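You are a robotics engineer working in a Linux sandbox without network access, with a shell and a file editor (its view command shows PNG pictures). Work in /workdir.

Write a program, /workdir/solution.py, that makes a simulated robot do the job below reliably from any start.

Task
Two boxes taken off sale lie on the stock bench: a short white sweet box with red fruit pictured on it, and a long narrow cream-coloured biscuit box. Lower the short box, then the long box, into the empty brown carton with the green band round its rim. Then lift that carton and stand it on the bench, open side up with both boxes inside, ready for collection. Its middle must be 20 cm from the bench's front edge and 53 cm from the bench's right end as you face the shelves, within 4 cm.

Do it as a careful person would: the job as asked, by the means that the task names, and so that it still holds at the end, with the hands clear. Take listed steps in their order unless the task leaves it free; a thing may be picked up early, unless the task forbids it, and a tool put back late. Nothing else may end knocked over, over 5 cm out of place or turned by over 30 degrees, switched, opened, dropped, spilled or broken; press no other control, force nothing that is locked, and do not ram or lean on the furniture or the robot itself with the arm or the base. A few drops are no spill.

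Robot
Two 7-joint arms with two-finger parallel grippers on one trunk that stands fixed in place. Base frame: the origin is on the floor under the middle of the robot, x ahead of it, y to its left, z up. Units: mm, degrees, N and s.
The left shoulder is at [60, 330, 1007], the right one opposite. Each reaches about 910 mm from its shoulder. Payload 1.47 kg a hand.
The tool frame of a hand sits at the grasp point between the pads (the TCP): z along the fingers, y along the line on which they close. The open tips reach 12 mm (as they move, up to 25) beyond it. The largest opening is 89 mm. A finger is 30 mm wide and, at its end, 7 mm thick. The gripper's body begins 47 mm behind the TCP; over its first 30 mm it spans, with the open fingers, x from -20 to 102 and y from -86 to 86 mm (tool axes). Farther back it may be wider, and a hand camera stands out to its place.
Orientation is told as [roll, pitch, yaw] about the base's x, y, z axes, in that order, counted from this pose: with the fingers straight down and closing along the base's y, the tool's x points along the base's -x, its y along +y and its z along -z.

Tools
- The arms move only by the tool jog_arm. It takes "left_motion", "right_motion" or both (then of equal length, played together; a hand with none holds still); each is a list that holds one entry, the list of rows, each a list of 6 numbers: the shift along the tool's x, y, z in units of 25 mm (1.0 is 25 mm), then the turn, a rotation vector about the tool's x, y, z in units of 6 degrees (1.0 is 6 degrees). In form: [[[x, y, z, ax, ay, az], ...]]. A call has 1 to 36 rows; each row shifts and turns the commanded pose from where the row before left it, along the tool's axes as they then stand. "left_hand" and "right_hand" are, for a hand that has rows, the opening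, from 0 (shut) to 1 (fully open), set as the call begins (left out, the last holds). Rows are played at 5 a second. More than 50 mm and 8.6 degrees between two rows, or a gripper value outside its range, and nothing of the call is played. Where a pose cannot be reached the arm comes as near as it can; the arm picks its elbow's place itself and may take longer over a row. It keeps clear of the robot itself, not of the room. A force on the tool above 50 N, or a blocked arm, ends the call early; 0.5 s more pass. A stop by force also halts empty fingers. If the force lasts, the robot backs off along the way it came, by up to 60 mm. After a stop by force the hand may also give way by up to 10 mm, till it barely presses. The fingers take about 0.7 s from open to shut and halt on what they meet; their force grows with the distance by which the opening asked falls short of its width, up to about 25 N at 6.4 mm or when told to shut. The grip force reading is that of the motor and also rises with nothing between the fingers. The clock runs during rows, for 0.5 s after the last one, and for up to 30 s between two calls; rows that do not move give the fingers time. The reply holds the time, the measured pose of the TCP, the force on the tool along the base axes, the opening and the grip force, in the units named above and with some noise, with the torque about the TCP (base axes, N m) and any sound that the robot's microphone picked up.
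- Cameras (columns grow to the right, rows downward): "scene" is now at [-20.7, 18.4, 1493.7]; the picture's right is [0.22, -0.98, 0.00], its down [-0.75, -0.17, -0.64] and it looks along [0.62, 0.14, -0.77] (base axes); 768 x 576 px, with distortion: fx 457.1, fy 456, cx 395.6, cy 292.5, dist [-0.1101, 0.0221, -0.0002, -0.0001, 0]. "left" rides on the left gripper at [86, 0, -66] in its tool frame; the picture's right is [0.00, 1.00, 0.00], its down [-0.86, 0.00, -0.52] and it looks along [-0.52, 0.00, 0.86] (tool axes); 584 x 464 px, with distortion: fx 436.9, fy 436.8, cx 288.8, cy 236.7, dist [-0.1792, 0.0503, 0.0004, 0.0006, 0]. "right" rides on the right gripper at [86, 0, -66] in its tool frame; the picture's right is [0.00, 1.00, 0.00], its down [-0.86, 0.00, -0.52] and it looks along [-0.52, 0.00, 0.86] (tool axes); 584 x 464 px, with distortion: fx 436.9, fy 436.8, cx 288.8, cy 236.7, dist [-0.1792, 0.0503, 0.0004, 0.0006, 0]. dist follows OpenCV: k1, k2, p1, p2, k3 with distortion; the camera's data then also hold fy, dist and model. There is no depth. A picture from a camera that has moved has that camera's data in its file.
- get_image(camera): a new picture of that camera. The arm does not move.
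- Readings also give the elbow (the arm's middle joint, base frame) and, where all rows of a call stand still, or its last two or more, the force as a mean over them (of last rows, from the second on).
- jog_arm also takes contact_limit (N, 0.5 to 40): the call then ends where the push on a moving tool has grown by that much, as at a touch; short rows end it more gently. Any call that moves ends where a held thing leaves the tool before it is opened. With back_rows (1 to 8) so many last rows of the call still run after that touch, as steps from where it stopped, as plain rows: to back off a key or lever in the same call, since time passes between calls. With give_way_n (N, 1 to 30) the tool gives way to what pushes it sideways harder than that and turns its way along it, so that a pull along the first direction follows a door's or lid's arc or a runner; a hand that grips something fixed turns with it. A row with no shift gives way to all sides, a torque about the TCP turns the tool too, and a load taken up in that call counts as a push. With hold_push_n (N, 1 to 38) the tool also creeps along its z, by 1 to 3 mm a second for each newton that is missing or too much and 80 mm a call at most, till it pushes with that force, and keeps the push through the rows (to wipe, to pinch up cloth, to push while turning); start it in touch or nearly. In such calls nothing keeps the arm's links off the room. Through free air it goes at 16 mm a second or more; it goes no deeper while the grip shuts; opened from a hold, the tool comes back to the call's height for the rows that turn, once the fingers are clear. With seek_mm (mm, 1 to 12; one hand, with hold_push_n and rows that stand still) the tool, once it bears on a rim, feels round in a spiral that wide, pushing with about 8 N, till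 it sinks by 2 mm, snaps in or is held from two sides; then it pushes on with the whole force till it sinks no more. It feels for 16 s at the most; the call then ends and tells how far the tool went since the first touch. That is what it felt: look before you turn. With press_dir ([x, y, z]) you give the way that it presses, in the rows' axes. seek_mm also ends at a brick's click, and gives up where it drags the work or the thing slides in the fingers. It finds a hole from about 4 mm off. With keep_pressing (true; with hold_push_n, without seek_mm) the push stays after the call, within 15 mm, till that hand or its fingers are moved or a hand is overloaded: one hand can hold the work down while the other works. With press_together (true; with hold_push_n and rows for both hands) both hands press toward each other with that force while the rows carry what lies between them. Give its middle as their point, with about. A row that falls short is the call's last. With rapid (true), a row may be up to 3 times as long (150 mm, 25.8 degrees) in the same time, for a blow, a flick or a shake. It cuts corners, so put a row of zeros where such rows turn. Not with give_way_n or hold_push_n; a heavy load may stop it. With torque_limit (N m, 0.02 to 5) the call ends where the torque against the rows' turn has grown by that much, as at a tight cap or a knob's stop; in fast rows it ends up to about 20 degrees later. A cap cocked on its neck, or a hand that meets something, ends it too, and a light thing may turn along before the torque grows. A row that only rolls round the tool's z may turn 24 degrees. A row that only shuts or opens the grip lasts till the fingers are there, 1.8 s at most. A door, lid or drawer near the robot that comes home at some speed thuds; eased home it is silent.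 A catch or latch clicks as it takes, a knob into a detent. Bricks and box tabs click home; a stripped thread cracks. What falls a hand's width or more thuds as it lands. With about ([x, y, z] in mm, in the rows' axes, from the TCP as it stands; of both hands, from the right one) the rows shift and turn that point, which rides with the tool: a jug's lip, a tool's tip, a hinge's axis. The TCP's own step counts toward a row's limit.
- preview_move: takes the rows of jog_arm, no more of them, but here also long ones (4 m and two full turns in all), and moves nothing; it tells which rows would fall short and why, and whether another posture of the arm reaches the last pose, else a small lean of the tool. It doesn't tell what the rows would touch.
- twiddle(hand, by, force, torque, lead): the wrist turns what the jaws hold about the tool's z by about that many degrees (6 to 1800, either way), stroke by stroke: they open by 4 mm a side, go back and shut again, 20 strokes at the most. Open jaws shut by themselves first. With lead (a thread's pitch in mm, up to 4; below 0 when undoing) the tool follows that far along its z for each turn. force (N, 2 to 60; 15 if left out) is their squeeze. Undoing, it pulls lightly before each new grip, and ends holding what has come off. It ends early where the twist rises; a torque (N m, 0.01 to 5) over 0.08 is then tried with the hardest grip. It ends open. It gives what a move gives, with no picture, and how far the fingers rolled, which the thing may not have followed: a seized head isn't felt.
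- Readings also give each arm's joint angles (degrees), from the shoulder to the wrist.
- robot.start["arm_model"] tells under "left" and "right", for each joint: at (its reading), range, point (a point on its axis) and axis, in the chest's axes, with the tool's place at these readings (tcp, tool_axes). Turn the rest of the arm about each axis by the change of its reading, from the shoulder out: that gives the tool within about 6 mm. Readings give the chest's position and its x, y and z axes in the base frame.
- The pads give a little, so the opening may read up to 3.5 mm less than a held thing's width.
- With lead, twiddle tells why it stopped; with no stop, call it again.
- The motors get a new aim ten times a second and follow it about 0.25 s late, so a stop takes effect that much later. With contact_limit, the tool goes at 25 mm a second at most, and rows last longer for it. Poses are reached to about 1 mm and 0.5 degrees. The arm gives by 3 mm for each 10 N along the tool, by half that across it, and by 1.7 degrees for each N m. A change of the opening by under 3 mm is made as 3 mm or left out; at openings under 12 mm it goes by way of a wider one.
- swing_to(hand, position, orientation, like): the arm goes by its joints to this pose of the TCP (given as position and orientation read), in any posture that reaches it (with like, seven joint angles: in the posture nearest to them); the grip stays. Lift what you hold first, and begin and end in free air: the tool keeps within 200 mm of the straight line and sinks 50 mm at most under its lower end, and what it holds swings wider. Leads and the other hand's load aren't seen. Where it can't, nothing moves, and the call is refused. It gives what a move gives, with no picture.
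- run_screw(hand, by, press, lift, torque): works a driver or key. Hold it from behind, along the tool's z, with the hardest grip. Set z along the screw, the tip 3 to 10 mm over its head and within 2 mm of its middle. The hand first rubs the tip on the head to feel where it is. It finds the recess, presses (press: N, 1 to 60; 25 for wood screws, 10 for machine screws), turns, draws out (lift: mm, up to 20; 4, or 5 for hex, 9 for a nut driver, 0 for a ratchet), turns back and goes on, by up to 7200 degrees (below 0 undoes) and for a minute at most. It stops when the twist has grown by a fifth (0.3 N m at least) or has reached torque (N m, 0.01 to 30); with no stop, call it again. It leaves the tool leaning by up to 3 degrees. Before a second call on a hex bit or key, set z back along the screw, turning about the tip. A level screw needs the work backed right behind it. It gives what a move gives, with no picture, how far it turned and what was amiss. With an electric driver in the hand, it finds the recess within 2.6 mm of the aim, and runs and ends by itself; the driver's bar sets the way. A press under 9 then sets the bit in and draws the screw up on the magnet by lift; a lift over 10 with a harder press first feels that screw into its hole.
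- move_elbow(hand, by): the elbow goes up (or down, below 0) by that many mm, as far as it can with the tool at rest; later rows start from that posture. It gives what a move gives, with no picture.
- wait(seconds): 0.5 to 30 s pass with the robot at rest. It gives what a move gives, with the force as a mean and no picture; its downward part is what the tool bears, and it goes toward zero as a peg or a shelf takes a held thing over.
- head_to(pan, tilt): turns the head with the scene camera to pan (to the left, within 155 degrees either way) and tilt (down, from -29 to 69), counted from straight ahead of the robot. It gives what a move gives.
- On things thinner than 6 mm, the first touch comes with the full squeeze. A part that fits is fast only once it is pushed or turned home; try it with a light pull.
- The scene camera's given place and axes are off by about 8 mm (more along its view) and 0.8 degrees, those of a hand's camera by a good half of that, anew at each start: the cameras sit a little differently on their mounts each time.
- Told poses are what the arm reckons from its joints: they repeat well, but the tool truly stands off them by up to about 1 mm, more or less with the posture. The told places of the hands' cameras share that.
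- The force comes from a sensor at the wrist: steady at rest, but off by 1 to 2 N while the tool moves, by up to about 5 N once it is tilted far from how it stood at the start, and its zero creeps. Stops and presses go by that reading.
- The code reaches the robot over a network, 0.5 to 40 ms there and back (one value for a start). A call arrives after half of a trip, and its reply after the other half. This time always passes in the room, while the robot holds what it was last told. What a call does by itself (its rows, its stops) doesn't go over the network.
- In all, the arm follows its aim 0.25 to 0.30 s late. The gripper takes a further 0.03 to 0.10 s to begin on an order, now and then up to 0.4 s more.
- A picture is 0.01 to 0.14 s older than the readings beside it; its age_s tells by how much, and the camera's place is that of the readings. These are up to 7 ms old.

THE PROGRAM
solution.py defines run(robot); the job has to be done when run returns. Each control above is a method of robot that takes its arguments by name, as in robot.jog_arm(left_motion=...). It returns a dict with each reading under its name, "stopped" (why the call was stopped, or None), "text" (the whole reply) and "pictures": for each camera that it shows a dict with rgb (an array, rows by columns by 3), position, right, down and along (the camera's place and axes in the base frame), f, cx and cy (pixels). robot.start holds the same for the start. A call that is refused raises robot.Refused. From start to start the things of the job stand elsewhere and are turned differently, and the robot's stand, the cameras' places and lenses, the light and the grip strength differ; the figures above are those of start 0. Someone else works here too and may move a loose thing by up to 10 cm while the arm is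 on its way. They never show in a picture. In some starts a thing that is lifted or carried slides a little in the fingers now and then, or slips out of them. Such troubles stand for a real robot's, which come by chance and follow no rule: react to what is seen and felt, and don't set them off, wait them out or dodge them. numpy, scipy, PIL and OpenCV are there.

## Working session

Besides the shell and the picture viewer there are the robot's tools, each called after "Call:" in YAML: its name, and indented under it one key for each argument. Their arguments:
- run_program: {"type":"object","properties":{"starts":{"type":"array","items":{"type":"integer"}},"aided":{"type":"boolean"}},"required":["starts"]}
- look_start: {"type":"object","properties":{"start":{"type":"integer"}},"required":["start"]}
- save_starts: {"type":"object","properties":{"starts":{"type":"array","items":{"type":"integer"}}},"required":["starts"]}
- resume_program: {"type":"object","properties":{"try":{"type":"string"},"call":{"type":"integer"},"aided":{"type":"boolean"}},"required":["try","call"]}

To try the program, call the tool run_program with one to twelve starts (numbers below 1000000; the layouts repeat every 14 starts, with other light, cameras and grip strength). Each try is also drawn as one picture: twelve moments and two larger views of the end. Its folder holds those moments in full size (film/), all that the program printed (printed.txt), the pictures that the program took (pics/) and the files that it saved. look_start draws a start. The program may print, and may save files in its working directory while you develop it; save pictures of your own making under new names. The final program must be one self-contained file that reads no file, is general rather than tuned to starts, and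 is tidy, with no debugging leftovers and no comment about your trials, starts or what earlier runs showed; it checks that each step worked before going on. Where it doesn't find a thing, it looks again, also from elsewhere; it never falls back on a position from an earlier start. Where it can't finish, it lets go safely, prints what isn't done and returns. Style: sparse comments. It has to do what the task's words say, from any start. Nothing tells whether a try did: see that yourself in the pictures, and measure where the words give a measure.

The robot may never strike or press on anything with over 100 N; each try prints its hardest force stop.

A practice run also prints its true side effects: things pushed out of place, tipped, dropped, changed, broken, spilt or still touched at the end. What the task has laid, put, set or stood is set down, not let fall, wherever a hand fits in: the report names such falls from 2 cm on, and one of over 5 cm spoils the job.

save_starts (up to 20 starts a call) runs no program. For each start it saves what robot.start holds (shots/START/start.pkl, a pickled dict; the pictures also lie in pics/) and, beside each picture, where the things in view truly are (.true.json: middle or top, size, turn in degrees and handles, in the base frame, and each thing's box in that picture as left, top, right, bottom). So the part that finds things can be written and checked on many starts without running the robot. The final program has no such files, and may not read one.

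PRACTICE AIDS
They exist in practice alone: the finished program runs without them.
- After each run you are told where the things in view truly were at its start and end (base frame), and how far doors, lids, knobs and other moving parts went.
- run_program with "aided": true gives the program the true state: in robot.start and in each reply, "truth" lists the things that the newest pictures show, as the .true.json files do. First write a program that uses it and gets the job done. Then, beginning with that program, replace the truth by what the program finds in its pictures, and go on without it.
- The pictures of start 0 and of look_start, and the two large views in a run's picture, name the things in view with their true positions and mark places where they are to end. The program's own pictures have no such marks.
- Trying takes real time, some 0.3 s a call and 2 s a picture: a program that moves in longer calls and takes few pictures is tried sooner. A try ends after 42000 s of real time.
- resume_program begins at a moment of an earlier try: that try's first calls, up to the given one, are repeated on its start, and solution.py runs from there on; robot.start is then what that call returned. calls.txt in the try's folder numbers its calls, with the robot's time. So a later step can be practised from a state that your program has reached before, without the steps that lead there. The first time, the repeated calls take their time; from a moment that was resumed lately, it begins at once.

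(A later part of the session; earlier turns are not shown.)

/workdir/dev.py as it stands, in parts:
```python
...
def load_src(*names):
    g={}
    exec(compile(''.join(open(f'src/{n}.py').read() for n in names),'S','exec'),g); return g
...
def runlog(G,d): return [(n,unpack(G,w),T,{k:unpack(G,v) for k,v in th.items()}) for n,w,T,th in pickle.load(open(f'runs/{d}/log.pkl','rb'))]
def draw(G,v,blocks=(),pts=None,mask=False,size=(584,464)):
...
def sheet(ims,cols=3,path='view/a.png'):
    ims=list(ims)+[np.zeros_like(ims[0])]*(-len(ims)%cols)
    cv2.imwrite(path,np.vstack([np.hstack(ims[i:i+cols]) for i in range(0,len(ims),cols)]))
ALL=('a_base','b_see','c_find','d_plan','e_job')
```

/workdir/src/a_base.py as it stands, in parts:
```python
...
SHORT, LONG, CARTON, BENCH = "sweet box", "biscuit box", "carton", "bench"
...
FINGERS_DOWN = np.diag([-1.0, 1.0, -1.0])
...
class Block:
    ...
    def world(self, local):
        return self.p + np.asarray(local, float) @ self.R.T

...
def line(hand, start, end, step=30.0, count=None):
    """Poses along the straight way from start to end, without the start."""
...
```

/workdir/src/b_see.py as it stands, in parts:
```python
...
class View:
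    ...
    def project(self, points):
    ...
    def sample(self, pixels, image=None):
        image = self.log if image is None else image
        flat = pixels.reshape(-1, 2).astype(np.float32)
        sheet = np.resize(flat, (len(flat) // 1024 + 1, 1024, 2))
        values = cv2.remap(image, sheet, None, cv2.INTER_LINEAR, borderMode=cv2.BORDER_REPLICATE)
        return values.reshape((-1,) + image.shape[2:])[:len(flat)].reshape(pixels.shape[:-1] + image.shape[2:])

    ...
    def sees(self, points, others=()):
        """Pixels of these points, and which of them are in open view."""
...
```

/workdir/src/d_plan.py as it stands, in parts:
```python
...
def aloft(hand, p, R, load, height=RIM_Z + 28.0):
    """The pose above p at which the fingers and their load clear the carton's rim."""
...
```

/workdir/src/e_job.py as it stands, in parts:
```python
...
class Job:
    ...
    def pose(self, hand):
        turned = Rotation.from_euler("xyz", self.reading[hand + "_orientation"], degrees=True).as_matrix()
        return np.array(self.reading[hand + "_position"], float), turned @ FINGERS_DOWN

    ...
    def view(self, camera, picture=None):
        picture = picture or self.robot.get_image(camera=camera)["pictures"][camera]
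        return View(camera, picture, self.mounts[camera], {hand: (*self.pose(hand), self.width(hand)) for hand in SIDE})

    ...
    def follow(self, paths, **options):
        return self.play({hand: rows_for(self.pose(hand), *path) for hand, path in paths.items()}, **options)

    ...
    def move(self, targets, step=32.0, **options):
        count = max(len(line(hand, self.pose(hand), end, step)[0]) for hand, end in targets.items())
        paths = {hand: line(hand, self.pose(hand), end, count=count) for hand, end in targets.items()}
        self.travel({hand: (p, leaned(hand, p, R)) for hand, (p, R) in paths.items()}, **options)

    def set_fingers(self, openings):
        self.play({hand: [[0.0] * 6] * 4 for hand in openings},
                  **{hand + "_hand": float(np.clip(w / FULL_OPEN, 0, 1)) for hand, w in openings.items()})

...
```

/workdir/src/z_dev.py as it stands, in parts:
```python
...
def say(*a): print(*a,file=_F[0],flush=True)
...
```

```bash
cd /workdir && cat src/x1.py; sed -n 66,82p runs/010_start2/calls.txt; cat > src/x2.py <<'EOF'

def _run(robot):
    job = Job(robot); h='left'
    def show(tag):
        job.reading = robot.wait(seconds=0.5)
        vs=[job.view(c) for c in ('scene','right','left')]
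        t=_T.get(LONG); p,R=job.pose(h); r=job.reading
        say(tag,'t',r['time_s'],'w',r[h+'_width'],'g',r[h+'_gripper_force'],'F',r[h+'_wrist_force'],'T',r[h+'_ft_torque'],'box',R.T@(np.array(t['centre'])-p))
    show('start')
    for i in range(3):
        job.reading=robot.wait(seconds=4); show('wait')
    p,R=job.pose(h)
    end=(np.array([662.2,-16.3,1113.4]),Rotation.from_euler('xyz',[16.7,-5.7,-89.4],degrees=True).as_matrix()@FINGERS_DOWN)
    ps,Rs=line(h,(p,R),end,count=28)
    for k in range(0,28,7):
        job.follow({h:aloft(h,ps[k:k+7],Rs[k:k+7],np.array([[0,0,70.]]))}); show('turn')
    for i in range(3):
        job.reading=robot.wait(seconds=4); show('wait')
EOF
cat src/a_base.py src/b_see.py src/c_find.py src/d_plan.py src/e_job.py src/z_dev.py src/x2.py > solution.py
```

```text
def run(robot):
    def f(w):
        r=robot.jog_arm(right_motion=[[[0]*6]*4],right_hand=w/89.)
        print(w,r['right_width'],r['right_gripper_force'],r['right_wrist_force'],[l for l in r['text'].split('\n') if not l.startswith(('left','right','chest','head','time'))]); return r
    def lift():
        r=robot.jog_arm(right_motion=[[[0,0,-.2,0,0,0]]*2+[[0]*6]*4]); print('   up',r['right_width'],r['right_gripper_force'],r['right_wrist_force'],r['right_ft_torque'],r['stopped'])
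        robot.get_image(camera='right')
        r=robot.jog_arm(right_motion=[[[0,0,.2,0,0,0]]*2+[[0]*6]*2])
    f(60);f(56)
    for w in (52,50.5,49,47,45,42):
        f(w); lift(); f(58); robot.get_image(camera='right')
66 120.7 s jog_arm
67 121.7 s wait
68 121.8 s get_image
69 121.8 s get_image
70 127.3 s jog_arm
71 129.7 s jog_arm
72 130.7 s wait
73 130.7 s get_image
74 130.8 s get_image
75 133.9 s jog_arm
76 137.2 s jog_arm
77 138.2 s wait
78 138.3 s get_image
79 138.3 s get_image
80 138.4 s get_image
81 146.1 s jog_arm
82 156.4 s jog_arm
```

Call:
resume_program:
  try: "010_start2"
  call: 76
  aided: true

```text
start 2: the program ran to its end; ended at 185 s after 54 calls; force stops 0; side effects: cream box was dropped, not set down; picture: runs/011_start2/film.png
truly, at the start (base frame, mm): haw sweet box middle [635.0, -315.0, 805.0], turned 23.0 degrees; green-banded carton middle [620.0, -5.0, 900.0], turned -89.0 degrees; cream biscuit box middle [721.0, 300.0, 803.0], turned -2.0 degrees
truly, at the end (base frame, mm): haw sweet box middle [565.0, -5.0, 810.0]; green-banded carton middle [620.0, -2.0, 900.0], turned -89.0 degrees; cream biscuit box middle [623.0, -3.0, 808.0]
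truly, parts that move: front flap of the carton of toast turns from -90 (shut) to 60 (open) degrees: 9 at the start, 9 to 9 on the way, 9 at the end; right bench cupboard door turns from 0 (shut) to 108 (open) degrees: 0 at the start, 0 to 0 on the way, 0 at the end; left bench cupboard door turns from 0 (shut) to 108 (open) degrees: 0 at the start, 0 to 0 on the way, 0 at the end; surface spray trigger turns from 0 (shut) to 20 (open) degrees: -0 at the start, -0 to -0 on the way, -0 at the end; print key slides from 0 (shut) to 4 (open) mm: -0 at the start, -0 to -0 on the way, -0 at the end; printer power switch slides from 0 (shut) to 14 (open) mm: 14 at the start, 14 to 14 on the way, 14 at the end; printer lid turns from 0 (shut) to 105 (open) degrees: -0 at the start, -0 to -0 on the way, -0 at the end; top drawer slides from 0 (shut) to 475 (open) mm: 0 at the start, 0 to 0 on the way, 0 at the end
```

```bash
cd /workdir && cat runs/011_start2/trace.txt | cut -c1-200; ls runs/011_start2/pics | grep png | tr '\n' ' '
```

```text
start t 138.2 w 52.8 g 2.6 F [-0.3, 0.1, -1.4] T [0.01, -0.04, -0.01] box [11.4 -0.1 15.4]
wait t 143.9 w 52.8 g 2.9 F [-0.4, 0.2, -1.4] T [0.0, -0.04, -0.02] box [11.4  0.9 15.2]
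wait t 149.6 w 52.8 g 2.5 F [-0.3, 0.0, -1.5] T [0.02, -0.03, -0.01] box [11.4  0.9 15.2]
wait t 155.3 w 50.8 g 0.1 F [-0.3, 0.2, 0.1] T [-0.02, -0.02, -0.02] box [-27.8 111.5 274.4]
    #20 t156.2 l [667.2, 5.0, 1111.7] [-13.7, 8.9, 95.0] w50.8 g0.1 F[0.0, -0.2, 0.0] stopped in row 1 (left hand): the held thing left the tool; the commanded pose is now the measured one
turn t 157.3 w 50.8 g 0.0 F [-0.1, 0.0, 0.2] T [0.01, 0.0, -0.01] box [-43.3 115.1 281.6]
    #25 t160.4 l [664.2, -5.6, 1114.5] [7.1, 15.3, -177.7] w50.8 g0.0 F[-0.2, 0.0, 0.0] 
turn t 161.4 w 50.8 g 0.0 F [-0.2, 0.3, -0.2] T [-0.04, -0.03, -0.03] box [-121.2  -38.5  281.9]
    #30 t163.5 l [664.1, -11.0, 1114.3] [16.3, 6.9, -132.7] w50.8 g0.1 F[-0.4, -0.1, -0.2] 
turn t 164.5 w 50.8 g 0.0 F [-0.2, 0.1, -0.2] T [-0.01, -0.02, -0.01] box [ -58.8 -118.6  279.7]
    #35 t166.6 l [662.5, -15.8, 1114.2] [17.1, -6.0, -89.3] w50.8 g0.1 F[-0.2, 0.4, 0.1] 
turn t 167.6 w 50.8 g 0.1 F [-0.2, 0.2, -0.2] T [-0.02, -0.02, -0.02] box [  45.4 -126.8  278.5]
wait t 173.3 w 50.8 g 0.1 F [-0.2, 0.2, -0.2] T [-0.03, -0.02, -0.02] box [  45.4 -126.8  278.5]
wait t 179.0 w 50.8 g 0.0 F [-0.3, 0.2, -0.2] T [-0.02, -0.03, -0.02] box [  45.4 -126.8  278.5]
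wait t 184.7 w 50.8 g 0.1 F [-0.3, 0.2, -0.3] T [-0.03, -0.04, -0.02] box [  45.4 -126.8  278.5]
cpu 0.838510476
097_scene.png 098_right.png 099_left.png 102_scene.png 103_right.png 104_left.png 107_scene.png 108_right.png 109_left.png 112_scene.png 113_right.png 114_left.png 117_scene.png 118_right.png 119_left.png 122_scene.png 123_right.png 124_left.png 127_scene.png 128_right.png 129_left.png 132_scene.png 133_right.png 134_left.png 137_scene.png 138_right.png 139_left.png 142_scene.png 143_right.png 144_left.png 147_scene.png 148_right.png 149_left.png 
```

```bash
cd /workdir && cat > src/x2.py <<'EOF'

def _run(robot):
    job = Job(robot); h='left'
    def show(tag):
        job.reading = robot.wait(seconds=0.5)
        vs=[job.view(c) for c in ('right',)]
        t=_T.get(LONG); p,R=job.pose(h); r=job.reading
        say(tag,'t',r['time_s'],'w',r[h+'_width'],'g',r[h+'_gripper_force'],'F',r[h+'_wrist_force'],'T',r[h+'_ft_torque'],'box',R.T@(np.array(t['centre'])-p),[l for l in r['text'].split('\n') if not l.startswith(('left','right','chest','head','time'))][1:])
        return (R.T@(np.array(t['centre'])-p))[2]
    for i in range(36):
        if show('')>100: break
EOF
cat src/a_base.py src/b_see.py src/c_find.py src/d_plan.py src/e_job.py src/z_dev.py src/x2.py > solution.py
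```

```text
(no output)
```

Call:
resume_program:
  try: "010_start2"
  call: 76
  aided: true

```text
start 2: the program ran to its end; ended at 152 s after 28 calls; force stops 0; side effects: cream box was dropped, not set down; picture: runs/012_start2/film.png
truly, at the start (base frame, mm): haw sweet box middle [635.0, -315.0, 805.0], turned 23.0 degrees; green-banded carton middle [620.0, -5.0, 900.0], turned -89.0 degrees; cream biscuit box middle [721.0, 300.0, 803.0], turned -2.0 degrees
truly, at the end (base frame, mm): green-banded carton middle [620.0, -4.0, 900.0], turned -89.0 degrees; cream biscuit box middle [668.0, 14.0, 854.0]
```

```bash
cd /workdir && cat runs/012_start2/trace.txt | cut -c1-200
```

```text
 t 138.2 w 52.8 g 2.6 F [-0.3, 0.1, -1.4] T [0.01, -0.04, -0.01] box [11.4 -0.1 15.4] []
 t 139.3 w 52.8 g 2.4 F [-0.5, 0.0, -1.4] T [0.02, -0.06, -0.01] box [11.4 -0.1 15.4] []
 t 140.4 w 52.8 g 2.1 F [-0.4, 0.2, -1.3] T [-0.02, -0.04, -0.02] box [11.4  0.9 15.2] []
 t 141.4 w 52.8 g 2.5 F [-0.5, 0.1, -1.3] T [0.0, -0.05, -0.01] box [11.4  0.9 15.2] []
 t 142.5 w 52.8 g 2.3 F [-0.5, 0.2, -1.5] T [-0.01, -0.05, -0.02] box [11.4  0.9 15.2] []
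 t 143.6 w 52.8 g 2.4 F [-0.4, 0.0, -1.4] T [0.02, -0.04, -0.01] box [11.4  0.9 15.2] []
 t 144.7 w 52.8 g 3.0 F [-0.3, 0.0, -1.4] T [0.02, -0.03, -0.01] box [11.4  0.9 15.2] []
 t 145.8 w 52.8 g 2.4 F [-0.5, 0.0, -1.4] T [0.04, -0.06, 0.0] box [11.4  0.9 15.2] []
 t 146.8 w 52.8 g 2.9 F [-0.4, 0.1, -1.4] T [0.01, -0.04, -0.02] box [11.4  0.9 15.2] []
 t 147.9 w 52.8 g 2.3 F [-0.3, 0.1, -1.4] T [0.01, -0.03, -0.02] box [11.4  0.9 15.2] []
 t 149.0 w 52.8 g 2.7 F [-0.5, 0.1, -1.5] T [0.02, -0.06, -0.01] box [11.4  0.9 15.2] []
 t 150.1 w 52.8 g 2.4 F [-0.5, 0.2, -1.6] T [0.0, -0.05, -0.01] box [11.4  0.9 15.2] []
 t 151.1 w 52.8 g 2.6 F [-0.4, 0.2, -1.5] T [0.0, -0.05, -0.02] box [11.4  0.9 15.2] []
 t 152.2 w 50.8 g 0.1 F [-0.3, 0.1, 0.0] T [-0.01, -0.03, -0.01] box [-39.3  54.  240.4] []
cpu 0.344240993
```

```bash
cd /workdir && sed -i 's/^    for i in range(36):/    for i in range(int(open("\/workdir\/n.txt").read()) if 0 else 16):/' src/x2.py && cat src/a_base.py src/b_see.py src/c_find.py src/d_plan.py src/e_job.py src/z_dev.py src/x2.py | sed 's/int(open(.*if 0 else 16/16/' > solution.py; tail -3 solution.py
```

```text
        return (R.T@(np.array(t['centre'])-p))[2]
    for i in range(16):
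        if show('')>100: break
```

Call:
resume_program:
  try: "010_start2"
  call: 81
  aided: true

```text
start 2: the program ran to its end; ended at 163 s after 32 calls; force stops 0; side effects: cream box is still touched; picture: runs/013_start2/film.png
truly, at the start (base frame, mm): haw sweet box middle [635.0, -315.0, 805.0], turned 23.0 degrees; green-banded carton middle [620.0, -5.0, 900.0], turned -89.0 degrees; cream biscuit box middle [721.0, 300.0, 803.0], turned -2.0 degrees
truly, at the end (base frame, mm): green-banded carton middle [620.0, -5.0, 900.0], turned -89.0 degrees; cream biscuit box middle [671.0, -21.0, 1077.0]
```

```bash
cd /workdir && cat runs/013_start2/trace.txt | cut -c1-200; cat > src/x2.py <<'EOF'

def _run(robot):
    job = Job(robot); h='left'
    def show(tag):
        job.reading = robot.wait(seconds=0.5)
        vs=[job.view(c) for c in ('right',)]
        t=_T.get(LONG); p,R=job.pose(h); r=job.reading
        say(tag,'t',r['time_s'],'w',r[h+'_width'],'g',r[h+'_gripper_force'],'F',r[h+'_wrist_force'],'T',r[h+'_ft_torque'],'box',R.T@(np.array(t['centre'])-p))
        return (R.T@(np.array(t['centre'])-p))[2]
    job.set_fingers({h:48.0})
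    for i in range(40):
        if show('')>100: break
EOF
cat src/a_base.py src/b_see.py src/c_find.py src/d_plan.py src/e_job.py src/z_dev.py src/x2.py > solution.py
```

```text
 t 147.1 w 51.7 g 0.6 F [-0.1, 0.0, -1.3] T [0.02, 0.01, -0.02] box [-0.5 -2.3 37.7] []
 t 148.2 w 51.7 g 0.2 F [-0.1, 0.0, -1.3] T [0.02, 0.02, -0.02] box [-1.5 -2.3 37.8] []
 t 149.2 w 51.7 g 0.9 F [-0.2, 0.1, -1.3] T [0.0, 0.0, -0.02] box [-1.5 -2.3 37.8] []
 t 150.3 w 51.7 g 1.0 F [-0.2, 0.0, -1.3] T [0.02, 0.0, -0.02] box [-1.5 -2.3 37.8] []
 t 151.4 w 51.7 g 1.5 F [-0.1, 0.1, -1.3] T [0.0, 0.01, -0.02] box [-1.5 -2.3 37.8] []
 t 152.5 w 51.7 g 0.6 F [-0.2, 0.0, -1.3] T [0.01, -0.01, -0.02] box [-1.5 -2.3 37.8] []
 t 153.5 w 51.7 g 0.8 F [-0.2, 0.1, -1.4] T [0.01, 0.0, -0.02] box [-1.5 -2.3 37.8] []
 t 154.6 w 51.7 g 1.3 F [-0.2, 0.0, -1.4] T [0.01, -0.01, -0.02] box [-1.5 -2.3 37.8] []
 t 155.7 w 51.7 g 0.8 F [-0.2, 0.1, -1.5] T [0.0, -0.01, -0.02] box [-1.5 -2.3 37.8] []
 t 156.8 w 51.7 g 1.2 F [-0.3, -0.1, -1.4] T [0.02, -0.02, -0.01] box [-1.5 -2.3 37.8] []
 t 157.8 w 51.7 g 0.6 F [-0.2, -0.1, -1.4] T [0.03, 0.0, -0.01] box [-1.5 -2.3 37.8] []
 t 158.9 w 51.7 g 0.6 F [0.0, 0.1, -1.3] T [0.01, 0.03, -0.02] box [-1.5 -2.3 37.8] []
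 t 160.0 w 51.7 g 0.6 F [-0.3, 0.1, -1.3] T [0.01, -0.02, -0.02] box [-1.5 -2.3 37.8] []
 t 161.1 w 51.7 g 0.8 F [-0.2, 0.0, -1.4] T [0.02, -0.01, -0.01] box [-1.5 -2.3 37.8] []
 t 162.1 w 51.7 g 1.3 F [-0.3, 0.1, -1.3] T [0.01, -0.02, -0.02] box [-1.5 -2.3 37.8] []
 t 163.2 w 51.7 g 0.4 F [-0.2, 0.0, -1.4] T [0.02, -0.01, -0.01] box [-1.5 -2.3 37.8] []
cpu 0.357970518
```

Call:
resume_program:
  try: "010_start2"
  call: 76
  aided: true

```text
start 2: the program ran to its end; ended at 182 s after 81 calls; force stops 0; side effects: cream box is still touched; picture: runs/014_start2/film.png
truly, at the start (base frame, mm): haw sweet box middle [635.0, -315.0, 805.0], turned 23.0 degrees; green-banded carton middle [620.0, -5.0, 900.0], turned -89.0 degrees; cream biscuit box middle [721.0, 300.0, 803.0], turned -2.0 degrees
truly, at the end (base frame, mm): green-banded carton middle [620.0, -5.0, 900.0], turned -89.0 degrees; cream biscuit box middle [670.0, -7.0, 1088.0]
```

```bash
cd /workdir && cat runs/014_start2/trace.txt | cut -c1-200
```

```text
    #1 t138.8 l [667.3, 5.9, 1102.4] [-13.5, 7.1, 90.4] w49.5 g4.7 F[-0.3, -0.1, -1.5] 
 t 139.8 w 49.5 g 4.8 F [-0.2, -0.2, -1.5] T [0.05, -0.03, 0.0] box [11.   0.2 16.3]
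 t 140.8 w 49.5 g 4.7 F [-0.3, -0.2, -1.4] T [0.04, -0.03, 0.0] box [11.   0.2 16.3]
 t 141.9 w 49.5 g 4.4 F [-0.2, -0.2, -1.4] T [0.06, -0.02, 0.0] box [11.   0.2 16.3]
 t 143.0 w 49.5 g 4.1 F [-0.2, -0.2, -1.4] T [0.06, 0.0, 0.0] box [11.   0.2 16.3]
 t 144.1 w 49.5 g 4.6 F [-0.2, -0.1, -1.5] T [0.05, -0.01, -0.01] box [11.   0.2 16.3]
 t 145.1 w 49.5 g 4.4 F [-0.2, -0.1, -1.5] T [0.04, -0.02, -0.01] box [11.   0.2 16.3]
 t 146.2 w 49.5 g 4.4 F [-0.2, -0.1, -1.5] T [0.03, -0.02, -0.01] box [11.   0.2 16.3]
 t 147.3 w 49.5 g 4.4 F [-0.3, -0.2, -1.5] T [0.04, -0.04, -0.01] box [11.   1.2 16.1]
 t 148.3 w 49.5 g 4.2 F [-0.2, -0.2, -1.3] T [0.05, -0.01, 0.0] box [11.   1.2 16.1]
 t 149.4 w 49.5 g 3.9 F [-0.2, -0.2, -1.5] T [0.05, -0.02, -0.01] box [11.   1.2 16.1]
 t 150.5 w 49.5 g 4.4 F [-0.3, -0.2, -1.5] T [0.05, -0.03, -0.01] box [11.   1.2 16.1]
 t 151.6 w 49.5 g 4.5 F [-0.3, -0.1, -1.4] T [0.04, -0.03, -0.01] box [11.   1.2 16.1]
 t 152.6 w 49.5 g 4.2 F [-0.3, -0.2, -1.4] T [0.05, -0.02, 0.0] box [11.   1.2 16.1]
 t 153.7 w 49.5 g 3.9 F [-0.4, 0.0, -1.5] T [0.02, -0.04, 0.0] box [11.   1.2 16.1]
 t 154.8 w 49.5 g 4.0 F [-0.4, 0.0, -1.3] T [0.02, -0.04, -0.01] box [11.   1.2 16.1]
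 t 155.9 w 49.5 g 3.7 F [-0.3, -0.2, -1.4] T [0.05, -0.04, -0.01] box [11.   1.2 16.1]
 t 156.9 w 49.5 g 4.4 F [-0.2, -0.2, -1.5] T [0.06, -0.01, 0.0] box [11.   1.2 16.1]
 t 158.0 w 49.5 g 4.4 F [-0.3, -0.1, -1.5] T [0.04, -0.03, -0.01] box [11.   1.2 16.1]
 t 159.1 w 49.5 g 4.2 F [-0.4, -0.1, -1.5] T [0.04, -0.04, 0.0] box [11.   1.2 16.1]
 t 160.2 w 49.3 g 3.4 F [-0.4, 0.0, -1.4] T [0.02, -0.04, 0.0] box [11.   1.2 16.1]
 t 161.2 w 49.3 g 3.5 F [-0.4, -0.2, -1.4] T [0.06, -0.05, 0.0] box [11.   1.2 16.1]
 t 162.3 w 49.3 g 3.9 F [-0.4, -0.2, -1.6] T [0.05, -0.05, 0.0] box [11.   1.2 16.1]
 t 163.4 w 49.3 g 4.1 F [-0.3, -0.2, -1.3] T [0.06, -0.03, 0.0] box [11.   1.2 16.1]
 t 164.4 w 49.3 g 3.6 F [-0.4, -0.2, -1.6] T [0.04, -0.05, 0.0] box [11.   1.2 16.1]
 t 165.5 w 49.3 g 3.9 F [-0.4, -0.1, -1.4] T [0.04, -0.04, 0.0] box [11.   1.2 16.1]
 t 166.6 w 49.3 g 4.2 F [-0.4, -0.1, -1.5] T [0.03, -0.05, -0.01] box [11.   1.2 16.1]
 t 167.6 w 49.3 g 3.6 F [-0.4, -0.1, -1.4] T [0.04, -0.04, 0.0] box [11.   1.2 16.1]
 t 168.7 w 49.3 g 4.1 F [-0.5, -0.2, -1.4] T [0.05, -0.06, 0.01] box [11.   1.2 16.1]
 t 169.8 w 49.3 g 4.0 F [-0.4, -0.1, -1.4] T [0.03, -0.05, 0.0] box [11.   1.2 16.1]
 t 170.9 w 49.3 g 4.2 F [-0.4, -0.2, -1.5] T [0.06, -0.04, 0.0] box [11.   1.2 16.1]
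 t 171.9 w 49.3 g 3.9 F [-0.4, -0.1, -1.5] T [0.04, -0.05, 0.0] box [10.9  1.4 17. ]
 t 173.0 w 49.3 g 4.0 F [-0.3, -0.1, -1.5] T [0.03, -0.04, -0.01] box [11.   1.2 16.1]
 t 174.1 w 49.3 g 3.9 F [-0.4, -0.2, -1.5] T [0.05, -0.05, 0.01] box [11.   1.2 16.1]
 t 175.2 w 49.3 g 3.9 F [-0.3, -0.1, -1.5] T [0.04, -0.04, 0.0] box [11.   1.2 16.1]
 t 176.2 w 49.3 g 3.7 F [-0.4, -0.2, -1.6] T [0.05, -0.05, 0.01] box [11.   1.2 16.1]
 t 177.3 w 49.3 g 3.7 F [-0.5, -0.1, -1.5] T [0.03, -0.06, 0.0] box [11.   1.2 16.1]
 t 178.3 w 49.3 g 3.8 F [-0.4, -0.1, -1.6] T [0.04, -0.06, -0.01] box [11.   1.2 16.1]
 t 179.4 w 49.3 g 3.5 F [-0.3, -0.1, -1.5] T [0.04, -0.04, 0.0] box [11.   1.2 16.1]
 t 180.5 w 49.3 g 3.3 F [-0.3, -0.2, -1.5] T [0.05, -0.04, 0.0] box [11.   1.2 16.1]
 t 181.6 w 49.3 g 3.4 F [-0.4, -0.2, -1.6] T [0.05, -0.06, 0.01] box [11.   1.2 16.1]
cpu 0.851601477
```

```bash
cd /workdir && ls runs; cat runs/00[678]*/printed.txt | cut -c1-160 | head -60; cat > src/x2.py <<'EOF'

def _run(robot):
    job = Job(robot); h='right'
    job.view(h)
    job.set_fingers({h:52-SQ})
    for i in range(4):
        job.reading = r = robot.wait(seconds=8); say('t',r['time_s'],'w',r[h+'_width'],'g',r[h+'_gripper_force'],[l for l in r['text'].split('\n') if not l.startswith(('left','right','chest','head','time'))])
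    job.view(h)
    job.set_fingers({h:74})
    p,R=job.pose(h); job.move({h:(p+60*Z,R)}); job.view(h)
SQ=12
EOF
cat src/a_base.py src/b_see.py src/c_find.py src/d_plan.py src/e_job.py src/z_dev.py src/x2.py > solution.py
```

```text
002_start8
003_start0
004_start10
005_start0
005_start1
005_start11
005_start12
005_start2
005_start3
005_start4
005_start5
005_start6
005_start7
005_start8
005_start9
006_start0
007_start0
008_start0
009_start0
010_start1
010_start2
010_start3
010_start4
010_start5
010_start6
010_start7
011_start2
012_start2
013_start2
014_start2
Not done: the fingers missed the sweet box
60 60.0 0.1 [-0.4, -0.4, -0.1] []
56 56.0 0.1 [-0.5, -0.1, 0.0] []
52 51.9 0.1 [-0.6, -0.5, 0.3] []
   up 51.9 0.4 [-0.3, -0.6, 0.0] [0.09, 0.01, -0.01] None
58 58.0 0.0 [-0.6, -0.3, 0.2] []
50.5 50.5 1.8 [-0.3, -0.4, 0.6] []
   up 50.5 1.1 [-0.2, -0.3, -1.2] [0.08, 0.0, -0.01] None
58 57.7 0.0 [-0.1, 0.1, 0.1] []
49 49.6 2.6 [0.1, -0.3, 0.5] []
   up 49.6 2.5 [0.3, 0.2, -1.0] [0.0, 0.06, 0.01] None
58 57.7 0.0 [0.0, 0.0, 0.4] []
47 48.4 4.1 [-0.5, 0.2, 0.6] []
   up 48.4 3.9 [-0.2, -0.2, -1.0] [0.06, -0.02, -0.01] None
58 58.3 0.0 [-0.1, -0.4, 0.1] []
45 46.1 6.6 [-0.2, -0.3, 1.2] []
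   up 46.1 5.3 [-0.1, -0.4, -0.7] [0.07, 0.0, -0.01] None
58 58.0 0.1 [-0.1, -0.6, 0.5] []
42 44.1 6.4 [0.5, 0.1, 2.4] []
   up 43.5 5.3 [0.0, -0.2, -0.7] [0.04, 0.01, -0.01] None
58 58.0 0.0 [0.0, -0.2, 0.1] []
Traceback (most recent call last):
  File "solution.py", line 1032, in run
    try: _run(Spy(robot))
         ~~~~^^^^^^^^^^^^
  File "solution.py", line 990, in run
    job.pack(name)
    ~~~~~~~~^^^^^^
  File "solution.py", line 936, in pack
    self.lower(name, hand)
    ~~~~~~~~~~^^^^^^^^^^^^
  File "solution.py", line 911, in lower
    self.check_hold(hand, views)
    ~~~~~~~~~~~~~~~^^^^^^^^^^^^^
  File "solution.py", line 905, in check_hold
    self.note("held", held, new, box, quality, views)
    ~~~~~~~~~^^^^^^^^^^^^^^^^^^^^^^^^^^^^^^^^^^^^^^^^
  File "solution.py", line 1024, in _note
    elif w[0]=='held': say('held',w[1].p,'->',w[2].p,turn_of(w[2].R@w[1].R.T),'q%.2f'%w[4],_err(w[3]))
                                                                                           ~~~~^^^^^^
  File "solution.py", line 1020, in _err
    return 'err %s %.1f tilt %s'%(b.p-t['centre'],wrap(b.yaw-t['yaw']-(0 if b.name==LONG else 90),180),t.get('tilt'))
                                                             ~^^^^^^^
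KeyError: 'yaw'
```

Call:
resume_program:
  try: "010_start7"
  call: 32
  aided: true

```text
start 7: the program ran to its end; ended at 93 s after 10 calls; force stops 0; side effects: none; picture: runs/015_start7/film.png
truly, at the start (base frame, mm): haw sweet box middle [624.0, -404.0, 805.0], turned -23.0 degrees; green-banded carton middle [618.0, -14.0, 900.0], turned 90.0 degrees; cream biscuit box middle [644.0, 251.0, 803.0], turned 149.0 degrees; stock bench top [767.0, -50.0, 780.0], turned -90.0 degrees
truly, at the end (base frame, mm): haw sweet box middle [624.0, -404.0, 805.0]; green-banded carton middle [618.0, -14.0, 900.0], turned 90.0 degrees; cream biscuit box middle [644.0, 251.0, 803.0], turned 149.0 degrees; stock bench top [767.0, -50.0, 780.0], turned -90.0 degrees; soft roll pack middle [759.0, -652.0, 800.0], turned -95.0 degrees; layered toast pack middle [892.0, -514.0, 979.0], turned -90.0 degrees; front flap of the carton of toast middle [799.0, -575.0, 1086.0], turned to 9.0 degrees (shut -90.0, open 60.0); carton of toast middle [960.0, -575.0, 900.0], turned -90.0 degrees; left flap of the carton of toast middle [960.0, -439.0, 1092.0], turned to 5.0 degrees (shut -90.0, open 60.0); picking basket middle [995.0, -260.0, 855.0], turned -90.0 degrees; surface spray trigger middle [698.0, 610.0, 1005.0], turned to -0.0 degrees (shut 0.0, open 20.0); layered toast pack middle [1034.0, -514.0, 977.0], turned -90.0 degrees
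truly, parts that move: front flap of the carton of toast turns from -90 (shut) to 60 (open) degrees: 9 at the start, 9 to 9 on the way, 9 at the end; surface spray trigger turns from 0 (shut) to 20 (open) degrees: -0 at the start, -0 to -0 on the way, -0 at the end; left flap of the carton of toast turns from -90 (shut) to 60 (open) degrees: 5 at the start, 5 to 5 on the way, 5 at the end; right bench cupboard door turns from 0 (shut) to 108 (open) degrees: 0 at the start, 0 to 0 on the way, 0 at the end
```

```bash
cd /workdir && cat runs/015_start7/trace.txt | cut -c1-200; ls runs/015_start7/pics
```

```text
    #2 t56.7 r [624.3, -403.3, 822.3] [-0.3, -0.2, -113.0] w43.5 g8.0 F[0.0, 0.0, 1.8] 
t 65.2 w 43.2 g 7.1 []
t 73.8 w 43.2 g 7.0 []
t 82.3 w 43.2 g 6.9 []
t 90.8 w 43.2 g 7.0 []
    #8 t92.3 r [624.1, -403.0, 821.6] [-0.5, 0.2, -113.0] w73.9 g0.0 F[-0.1, 0.0, 0.0] 
    #9 t93.3 r [623.8, -403.3, 881.5] [-0.5, 0.2, -113.0] w73.9 g0.0 F[0.1, 0.1, -0.1] 
cpu 0.07948691199999991
041_right.json
041_right.png
051_right.json
051_right.png
054_right.json
054_right.png
```

```bash
cd /workdir && sed -i 's/^SQ=12/SQ=52/' solution.py
```

```text
(no output)
```

Call:
resume_program:
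  try: "010_start7"
  call: 32
  aided: false

```text
start 7: the program ran to its end; ended at 94 s after 10 calls; force stops 0; side effects: none; picture: runs/016_start7/film.png
truly, at the start (base frame, mm): haw sweet box middle [624.0, -404.0, 805.0], turned -23.0 degrees; green-banded carton middle [618.0, -14.0, 900.0], turned 90.0 degrees; cream biscuit box middle [644.0, 251.0, 803.0], turned 149.0 degrees; stock bench top [767.0, -50.0, 780.0], turned -90.0 degrees
truly, at the end (base frame, mm): haw sweet box middle [624.0, -404.0, 805.0]; green-banded carton middle [618.0, -14.0, 900.0], turned 90.0 degrees; cream biscuit box middle [644.0, 251.0, 803.0], turned 149.0 degrees; stock bench top [767.0, -50.0, 780.0], turned -90.0 degrees; soft roll pack middle [759.0, -652.0, 800.0], turned -95.0 degrees; layered toast pack middle [892.0, -514.0, 979.0], turned -90.0 degrees; front flap of the carton of toast middle [799.0, -575.0, 1086.0], turned to 9.0 degrees (shut -90.0, open 60.0); carton of toast middle [960.0, -575.0, 900.0], turned -90.0 degrees; left flap of the carton of toast middle [960.0, -439.0, 1092.0], turned to 5.0 degrees (shut -90.0, open 60.0); picking basket middle [995.0, -260.0, 855.0], turned -90.0 degrees; surface spray trigger middle [698.0, 610.0, 1005.0], turned to -0.0 degrees (shut 0.0, open 20.0); layered toast pack middle [1034.0, -514.0, 977.0], turned -90.0 degrees
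truly, parts that move: front flap of the carton of toast turns from -90 (shut) to 60 (open) degrees: 9 at the start, 9 to 9 on the way, 9 at the end; right bench cupboard door turns from 0 (shut) to 108 (open) degrees: 0 at the start, 0 to 0 on the way, 0 at the end; surface spray trigger turns from 0 (shut) to 20 (open) degrees: -0 at the start, -0 to -0 on the way, -0 at the end; left flap of the carton of toast turns from -90 (shut) to 60 (open) degrees: 5 at the start, 5 to 5 on the way, 5 at the end
```

```bash
cd /workdir && cat runs/016_start7/trace.txt | cut -c1-200; python3 -c "
import cv2,glob,numpy as np
ims=[cv2.imread(f) for d in ('015','016') for f in sorted(glob.glob(f'runs/{d}_start7/pics/*.png'))]
cv2.imwrite('view/a.png',np.vstack([np.hstack([cv2.resize(i,(438,348)) for i in ims[k:k+3]]) for k in (0,3)]))"
```

```text
    #2 t56.8 r [624.4, -403.7, 823.1] [-0.1, 0.3, -113.0] w32.0 g19.6 F[-0.1, 0.3, 3.3] 
t 65.3 w 31.7 g 18.1 []
t 73.8 w 31.7 g 18.2 []
t 82.3 w 31.7 g 18.0 []
t 90.8 w 31.2 g 17.9 []
    #8 t93.0 r [624.9, -404.1, 824.4] [0.3, 0.5, -113.1] w74.4 g0.0 F[-0.1, 0.0, 0.1] 
    #9 t94.0 r [624.4, -402.9, 881.4] [-0.1, 0.3, -113.1] w73.9 g0.0 F[0.1, 0.0, -0.1] 
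cpu 0.094102291
```

View /workdir/view/a.png

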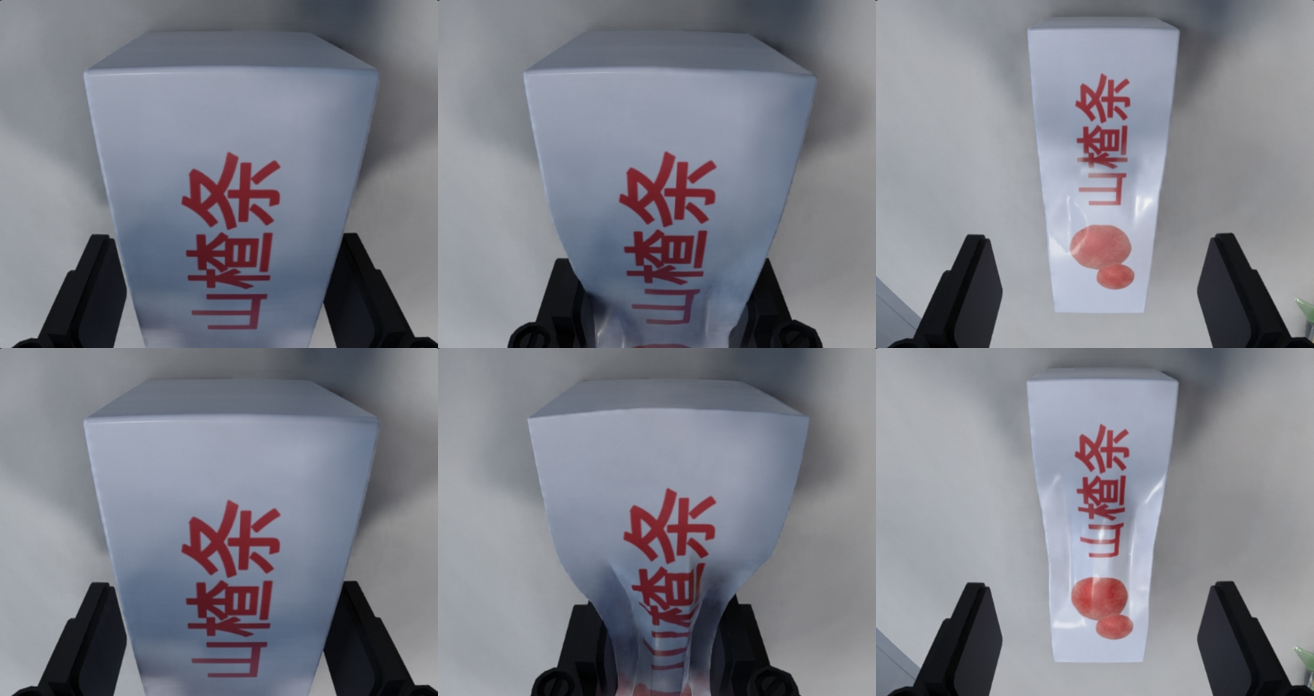

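```bash
cd /workdir && tail -n 14 runs/010_start3/trace.txt | cut -c1-190; cat > t5.py <<'EOF'
from dev import *
np.set_printoptions(precision=1,suppress=True,linewidth=200)
G=load_src(*ALL); ims=[]
for s in (1,3,5,7):
    L=runlog(G,f'010_start{s}')
    for n,w,T,th in L:
        if w[0] in('gripped','lifted','carried') and n>100:
            vs=w[1]; t=T['carton']; c=th['carton']
            b=G['Block']('carton',c.size,t['centre'],c.R)
            f,q,cnt=G['fit_edges'](vs,b,(),(0,1,2,3,4,5),(10,6,4,2.5))
            print(s,w[0],t['centre'],t.get('tilt'),t.get('yaw'),'fit',f.p,G['turn_of'](f.R@c.R.T),round(q,2),[ (h,vs[0].hands[h][0]) for h in ('left','right')])
            if s==3: ims+=[draw(G,v,[f],mask=True) for v in vs]
sheet(ims,3)
EOF
python3 t5.py
```

```text
    #100 t180.7 l [549.3, 218.8, 1003.5] [0.0, 9.8, -176.8] w51.7 g0.0 F[-0.3, -0.4, 0.2] r [564.9, -35.9, 1002.4] [0.0, 0.0, -176.5] w51.9 g0.1 F[-0.7, -0.1, 0.1] 
    #101 t182.5 l [549.4, 219.2, 1003.5] [0.0, 10.2, -176.6] w8.8 g27.9 F[-0.8, -0.6, 2.1] r [565.1, -36.8, 1002.2] [0.0, 0.0, -176.6] w9.2 g28.1 F[-0.5, 0.5, 0.0] 
gripped
    #106 t185.5 l [549.9, 219.4, 1058.9] [0.0, 10.2, -176.6] w8.8 g27.8 F[-0.8, -0.8, -2.1] r [565.0, -36.6, 1057.6] [0.0, 0.0, -176.6] w9.2 g27.9 F[-0.1, 0.3, -2.9] 
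lifted
    #109 t191.4 l [602.7, -24.0, 1058.7] [1.2, 10.0, -176.0] w8.8 g27.8 F[1.3, 2.2, 0.3] r [618.7, -281.2, 1055.4] [0.2, 0.0, -176.1] w9.2 g28.1 F[-1.8, -2.7, -5.2] 
carried
    #112 t195.2 l [603.9, -21.7, 1019.5] [0.7, 10.3, -176.2] w8.8 g28.2 F[0.6, 2.0, 0.5] r [618.8, -279.0, 1013.0] [0.0, -0.1, -176.6] w9.2 g27.4 F[-1.5, -2.6, -5.5] stopped in row 5 (left h
down stopped in row 5 (left hand): the force on the tool changed by as much as was asked; the commanded pose now lies on the row's line, as far along as the tool got [np.float64(16.0), np.fl
    #113 t197.0 l [602.3, -21.9, 1018.9] [-1.1, 10.3, -177.3] w51.3 g0.0 F[-0.4, -0.3, 0.4] r [618.8, -276.3, 1014.5] [0.0, 0.2, -176.9] w52.4 g0.1 F[-0.6, 0.0, 0.0] 
    #114 t198.2 l [601.9, -22.3, 1093.8] [-1.1, 10.3, -177.4] w51.3 g0.2 F[0.0, -0.2, -0.2] r [619.4, -275.9, 1089.1] [-0.1, 0.1, -176.9] w52.4 g0.0 F[-0.5, 0.0, 0.0] 
    #115 t202.0 l [459.7, 370.4, 1261.2] [0.2, -11.9, -74.8] w88.9 g0.1 F[0.1, -0.4, 0.0] r [460.2, -371.1, 1261.0] [0.1, -11.9, 74.9] w88.9 g0.0 F[-0.8, -0.1, 0.1] 
find carton q0.72 [ 611.7 -153.7  900. ] 3.6 err [ 0.7 -0.7  0. ] -0.4 tilt 0 views 3
cpu 25.002558658
1 gripped [610.0, 92.0, 900.0] 0 -106.0 fit [606.4  90.9 905.1] [ 0.3  0.7 -0. ] 0.83 [('left', array([ 645.4,  215. , 1003.4])), ('right', array([ 572.8,  -31.6, 1002.4]))]
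1 lifted [609.0, 91.0, 951.0] 1 -107.0 fit [615.9  90.4 950.5] [-0.5  0.6 -0.3] 0.86 [('left', array([ 645.9,  215. , 1058.6])), ('right', array([ 573. ,  -31.5, 1054.5]))]
1 carried [609.0, -155.0, 953.0] 2 -106.0 fit [ 611.9 -154.9  954.9] [-1.   0.7  0.9] 0.7 [('left', array([ 645.2,  -29.2, 1058.1])), ('right', array([ 572.9, -276.7, 1058.8]))]
3 gripped [556.0, 91.0, 900.0] 0 93.0 fit [554.2  90.7 904.8] [-0.1  0.6 -0.2] 0.67 [('left', array([ 549.5,  219.1, 1003.5])), ('right', array([ 565.2,  -36.9, 1002.2]))]
3 lifted [557.0, 91.0, 955.0] 0 93.0 fit [553.5  90.8 959.7] [-0.1  0.6 -0.3] 0.6 [('left', array([ 549.9,  219.6, 1058.6])), ('right', array([ 565.1,  -36.4, 1057.2]))]
3 carried [609.0, -158.0, 946.0] 3 94.0 fit [ 612.7 -163.3  945.5] [-1.9  1.5 -1.9] 0.73 [('left', array([ 602.8,  -24.1, 1058.7])), ('right', array([ 618.7, -281.3, 1055.4]))]
5 gripped [562.0, -29.0, 900.0] 0 64.0 fit [557.3 -29.6 908.3] [ 0.   0.5 -0.6] 0.84 [('left', array([ 617.6,   86.9, 1005. ])), ('right', array([ 505.3, -143.6, 1001.7]))]
5 lifted [562.0, -29.0, 955.0] 0 64.0 fit [564.1 -28.3 956.9] [-0.  -0.   0.1] 0.77 [('left', array([ 617.7,   87.2, 1060.6])), ('right', array([ 505.2, -143.5, 1056.6]))]
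5 carried [611.0, -253.0, 954.0] 0 64.0 fit [ 607.6 -253.3  959.5] [-0.1  0.4 -0.6] 0.6 [('left', array([ 665.8, -136.7, 1059.4])), ('right', array([ 554.4, -368. , 1056.4]))]
7 gripped [618.0, -14.0, 900.0] 0 90.0 fit [616.7 -12.7 905.1] [-0.   0.6 -0.1] 0.77 [('left', array([ 617.7,  115.4, 1003.7])), ('right', array([ 621.1, -141.7, 1002.4]))]
7 lifted [618.0, -13.0, 953.0] 0 90.0 fit [615.7 -11.5 957.3] [0.3 1.1 0.3] 0.72 [('left', array([ 617.5,  114.9, 1057.5])), ('right', array([ 620.7, -141.7, 1055.4]))]
7 carried [610.0, -200.0, 957.0] 0 91.0 fit [ 615.9 -204.4  958.4] [ 0.4  0.1 -1.2] 0.66 [('left', array([ 608.7,  -70.8, 1060.5])), ('right', array([ 613.1, -327.5, 1059.3]))]
```

View /workdir/view/a.png

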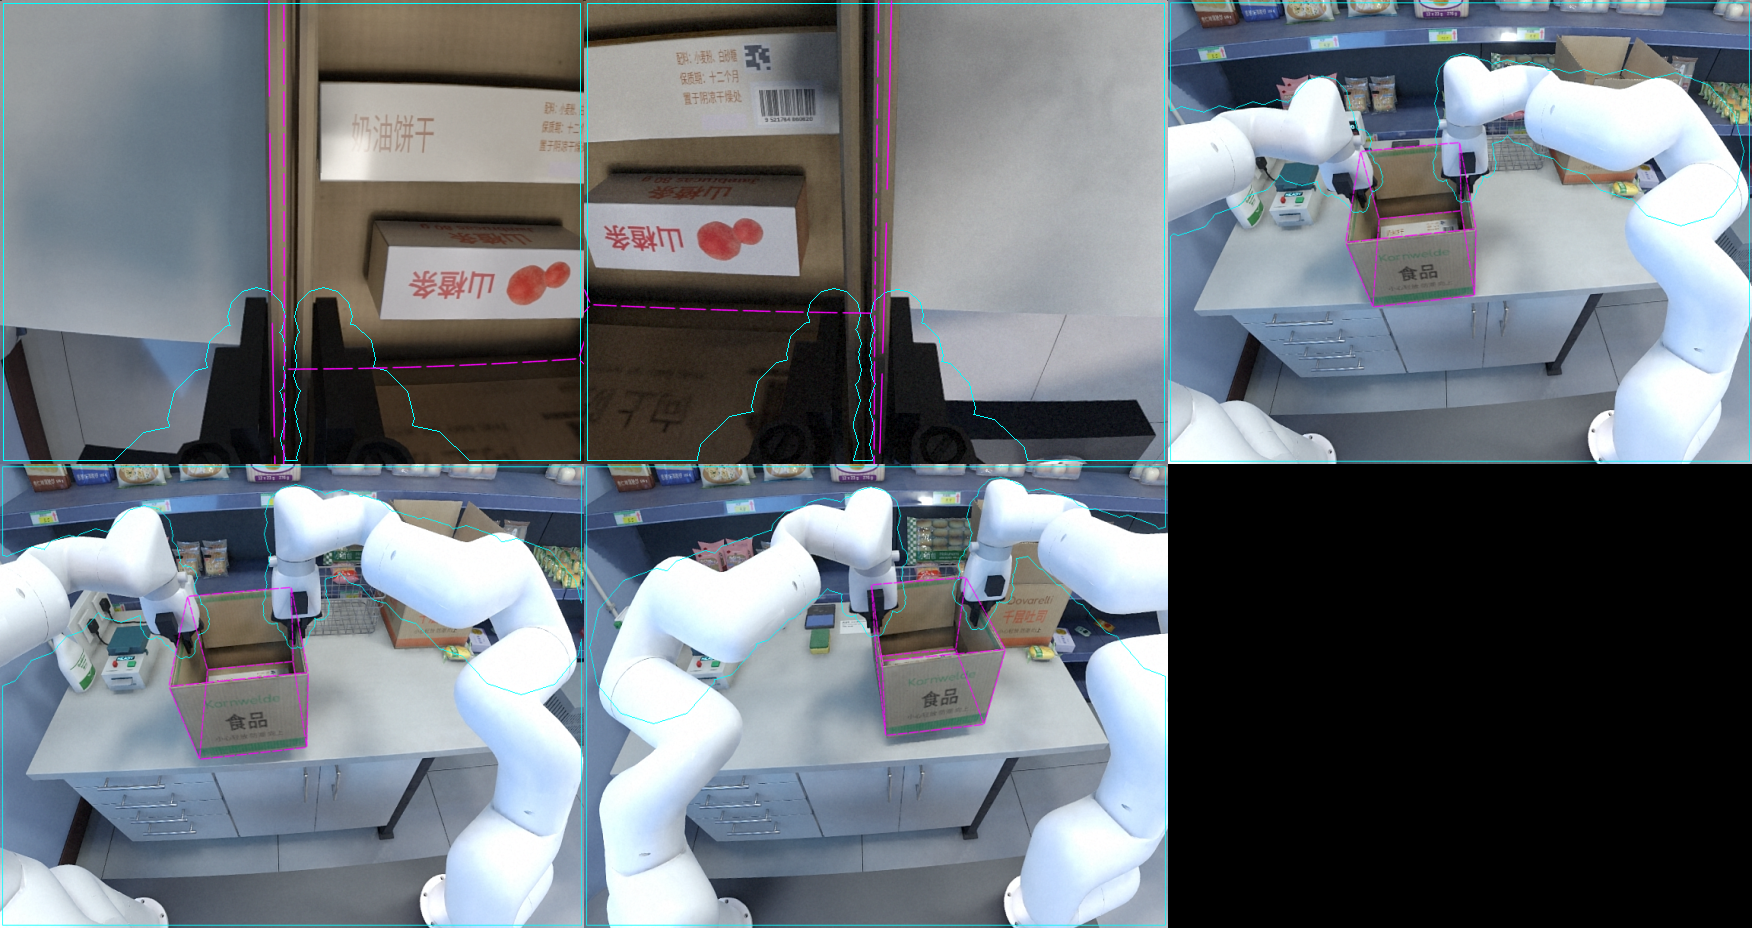

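```bash
cd /workdir && cat > t6.py <<'EOF'
from dev import *
np.set_printoptions(precision=1,suppress=True,linewidth=200)
G=load_src(*ALL)
# edge strength of horizontal lines parallel to each wall, as function of inset and depth, pooled over runs
acc={}
for d in ['009_start0']+[f'010_start{s}' for s in (1,3,5,7)]:
    L=runlog(G,d)
    for n,w,T,th in L:
        if w[0]=='find' and w[1]=='carton' and n<92 and 'carton' in th:
            t=T['carton']; c=G['Block']('carton',th['carton'].size,th['carton'].p,th['carton'].R)
            for v in w[4]:
              for k in (0,1):
                for s in (-1,1):
                    ins,dep,al=np.meshgrid(np.arange(0,40,1.),np.arange(100,175,1.),np.linspace(-80,80,21),indexing='ij')
                    loc=np.zeros(ins.shape+(3,)); loc[...,k]=s*(c.size[k]/2-ins); loc[...,1-k]=al; loc[...,2]=120-dep
                    probe=loc.copy(); probe[...,k]=s*(c.size[k]/2-25)
                    _,seen=v.sees(c.world(probe),[c])
                    px=v.project(c.world(loc)); 
                    tang=G['unit'](px[:,:,-1:]-px[:,:,:1]); nr=tang[...,::-1]*[1,-1]
                    g=((v.sample(px+nr)-v.sample(px-nr)).mean(-1)*seen).sum(-1)/21
                    if seen.mean()>.6:
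                        a=acc.setdefault(k,[0,0]); a[0]=a[0]+np.abs(g)/(np.abs(g)+.15); a[1]+=1
ims=[]
for k,(a,n) in acc.items():
    a=a/n; i,j=np.unravel_index(a.argmax(),a.shape); print('wall normal axis',k,'views',n,'inset',i,'depth',100+j,a.max())
    ims.append(cv2.resize(cv2.applyColorMap((255*a.T/a.max()).astype(np.uint8),cv2.COLORMAP_JET),None,fx=6,fy=6,interpolation=0))
cv2.imwrite('view/a.png',np.hstack(ims))
EOF
python3 t6.py
```

```text
wall normal axis 1 views 59 inset 13 depth 129 0.37634695
wall normal axis 0 views 68 inset 13 depth 151 0.4249085
```

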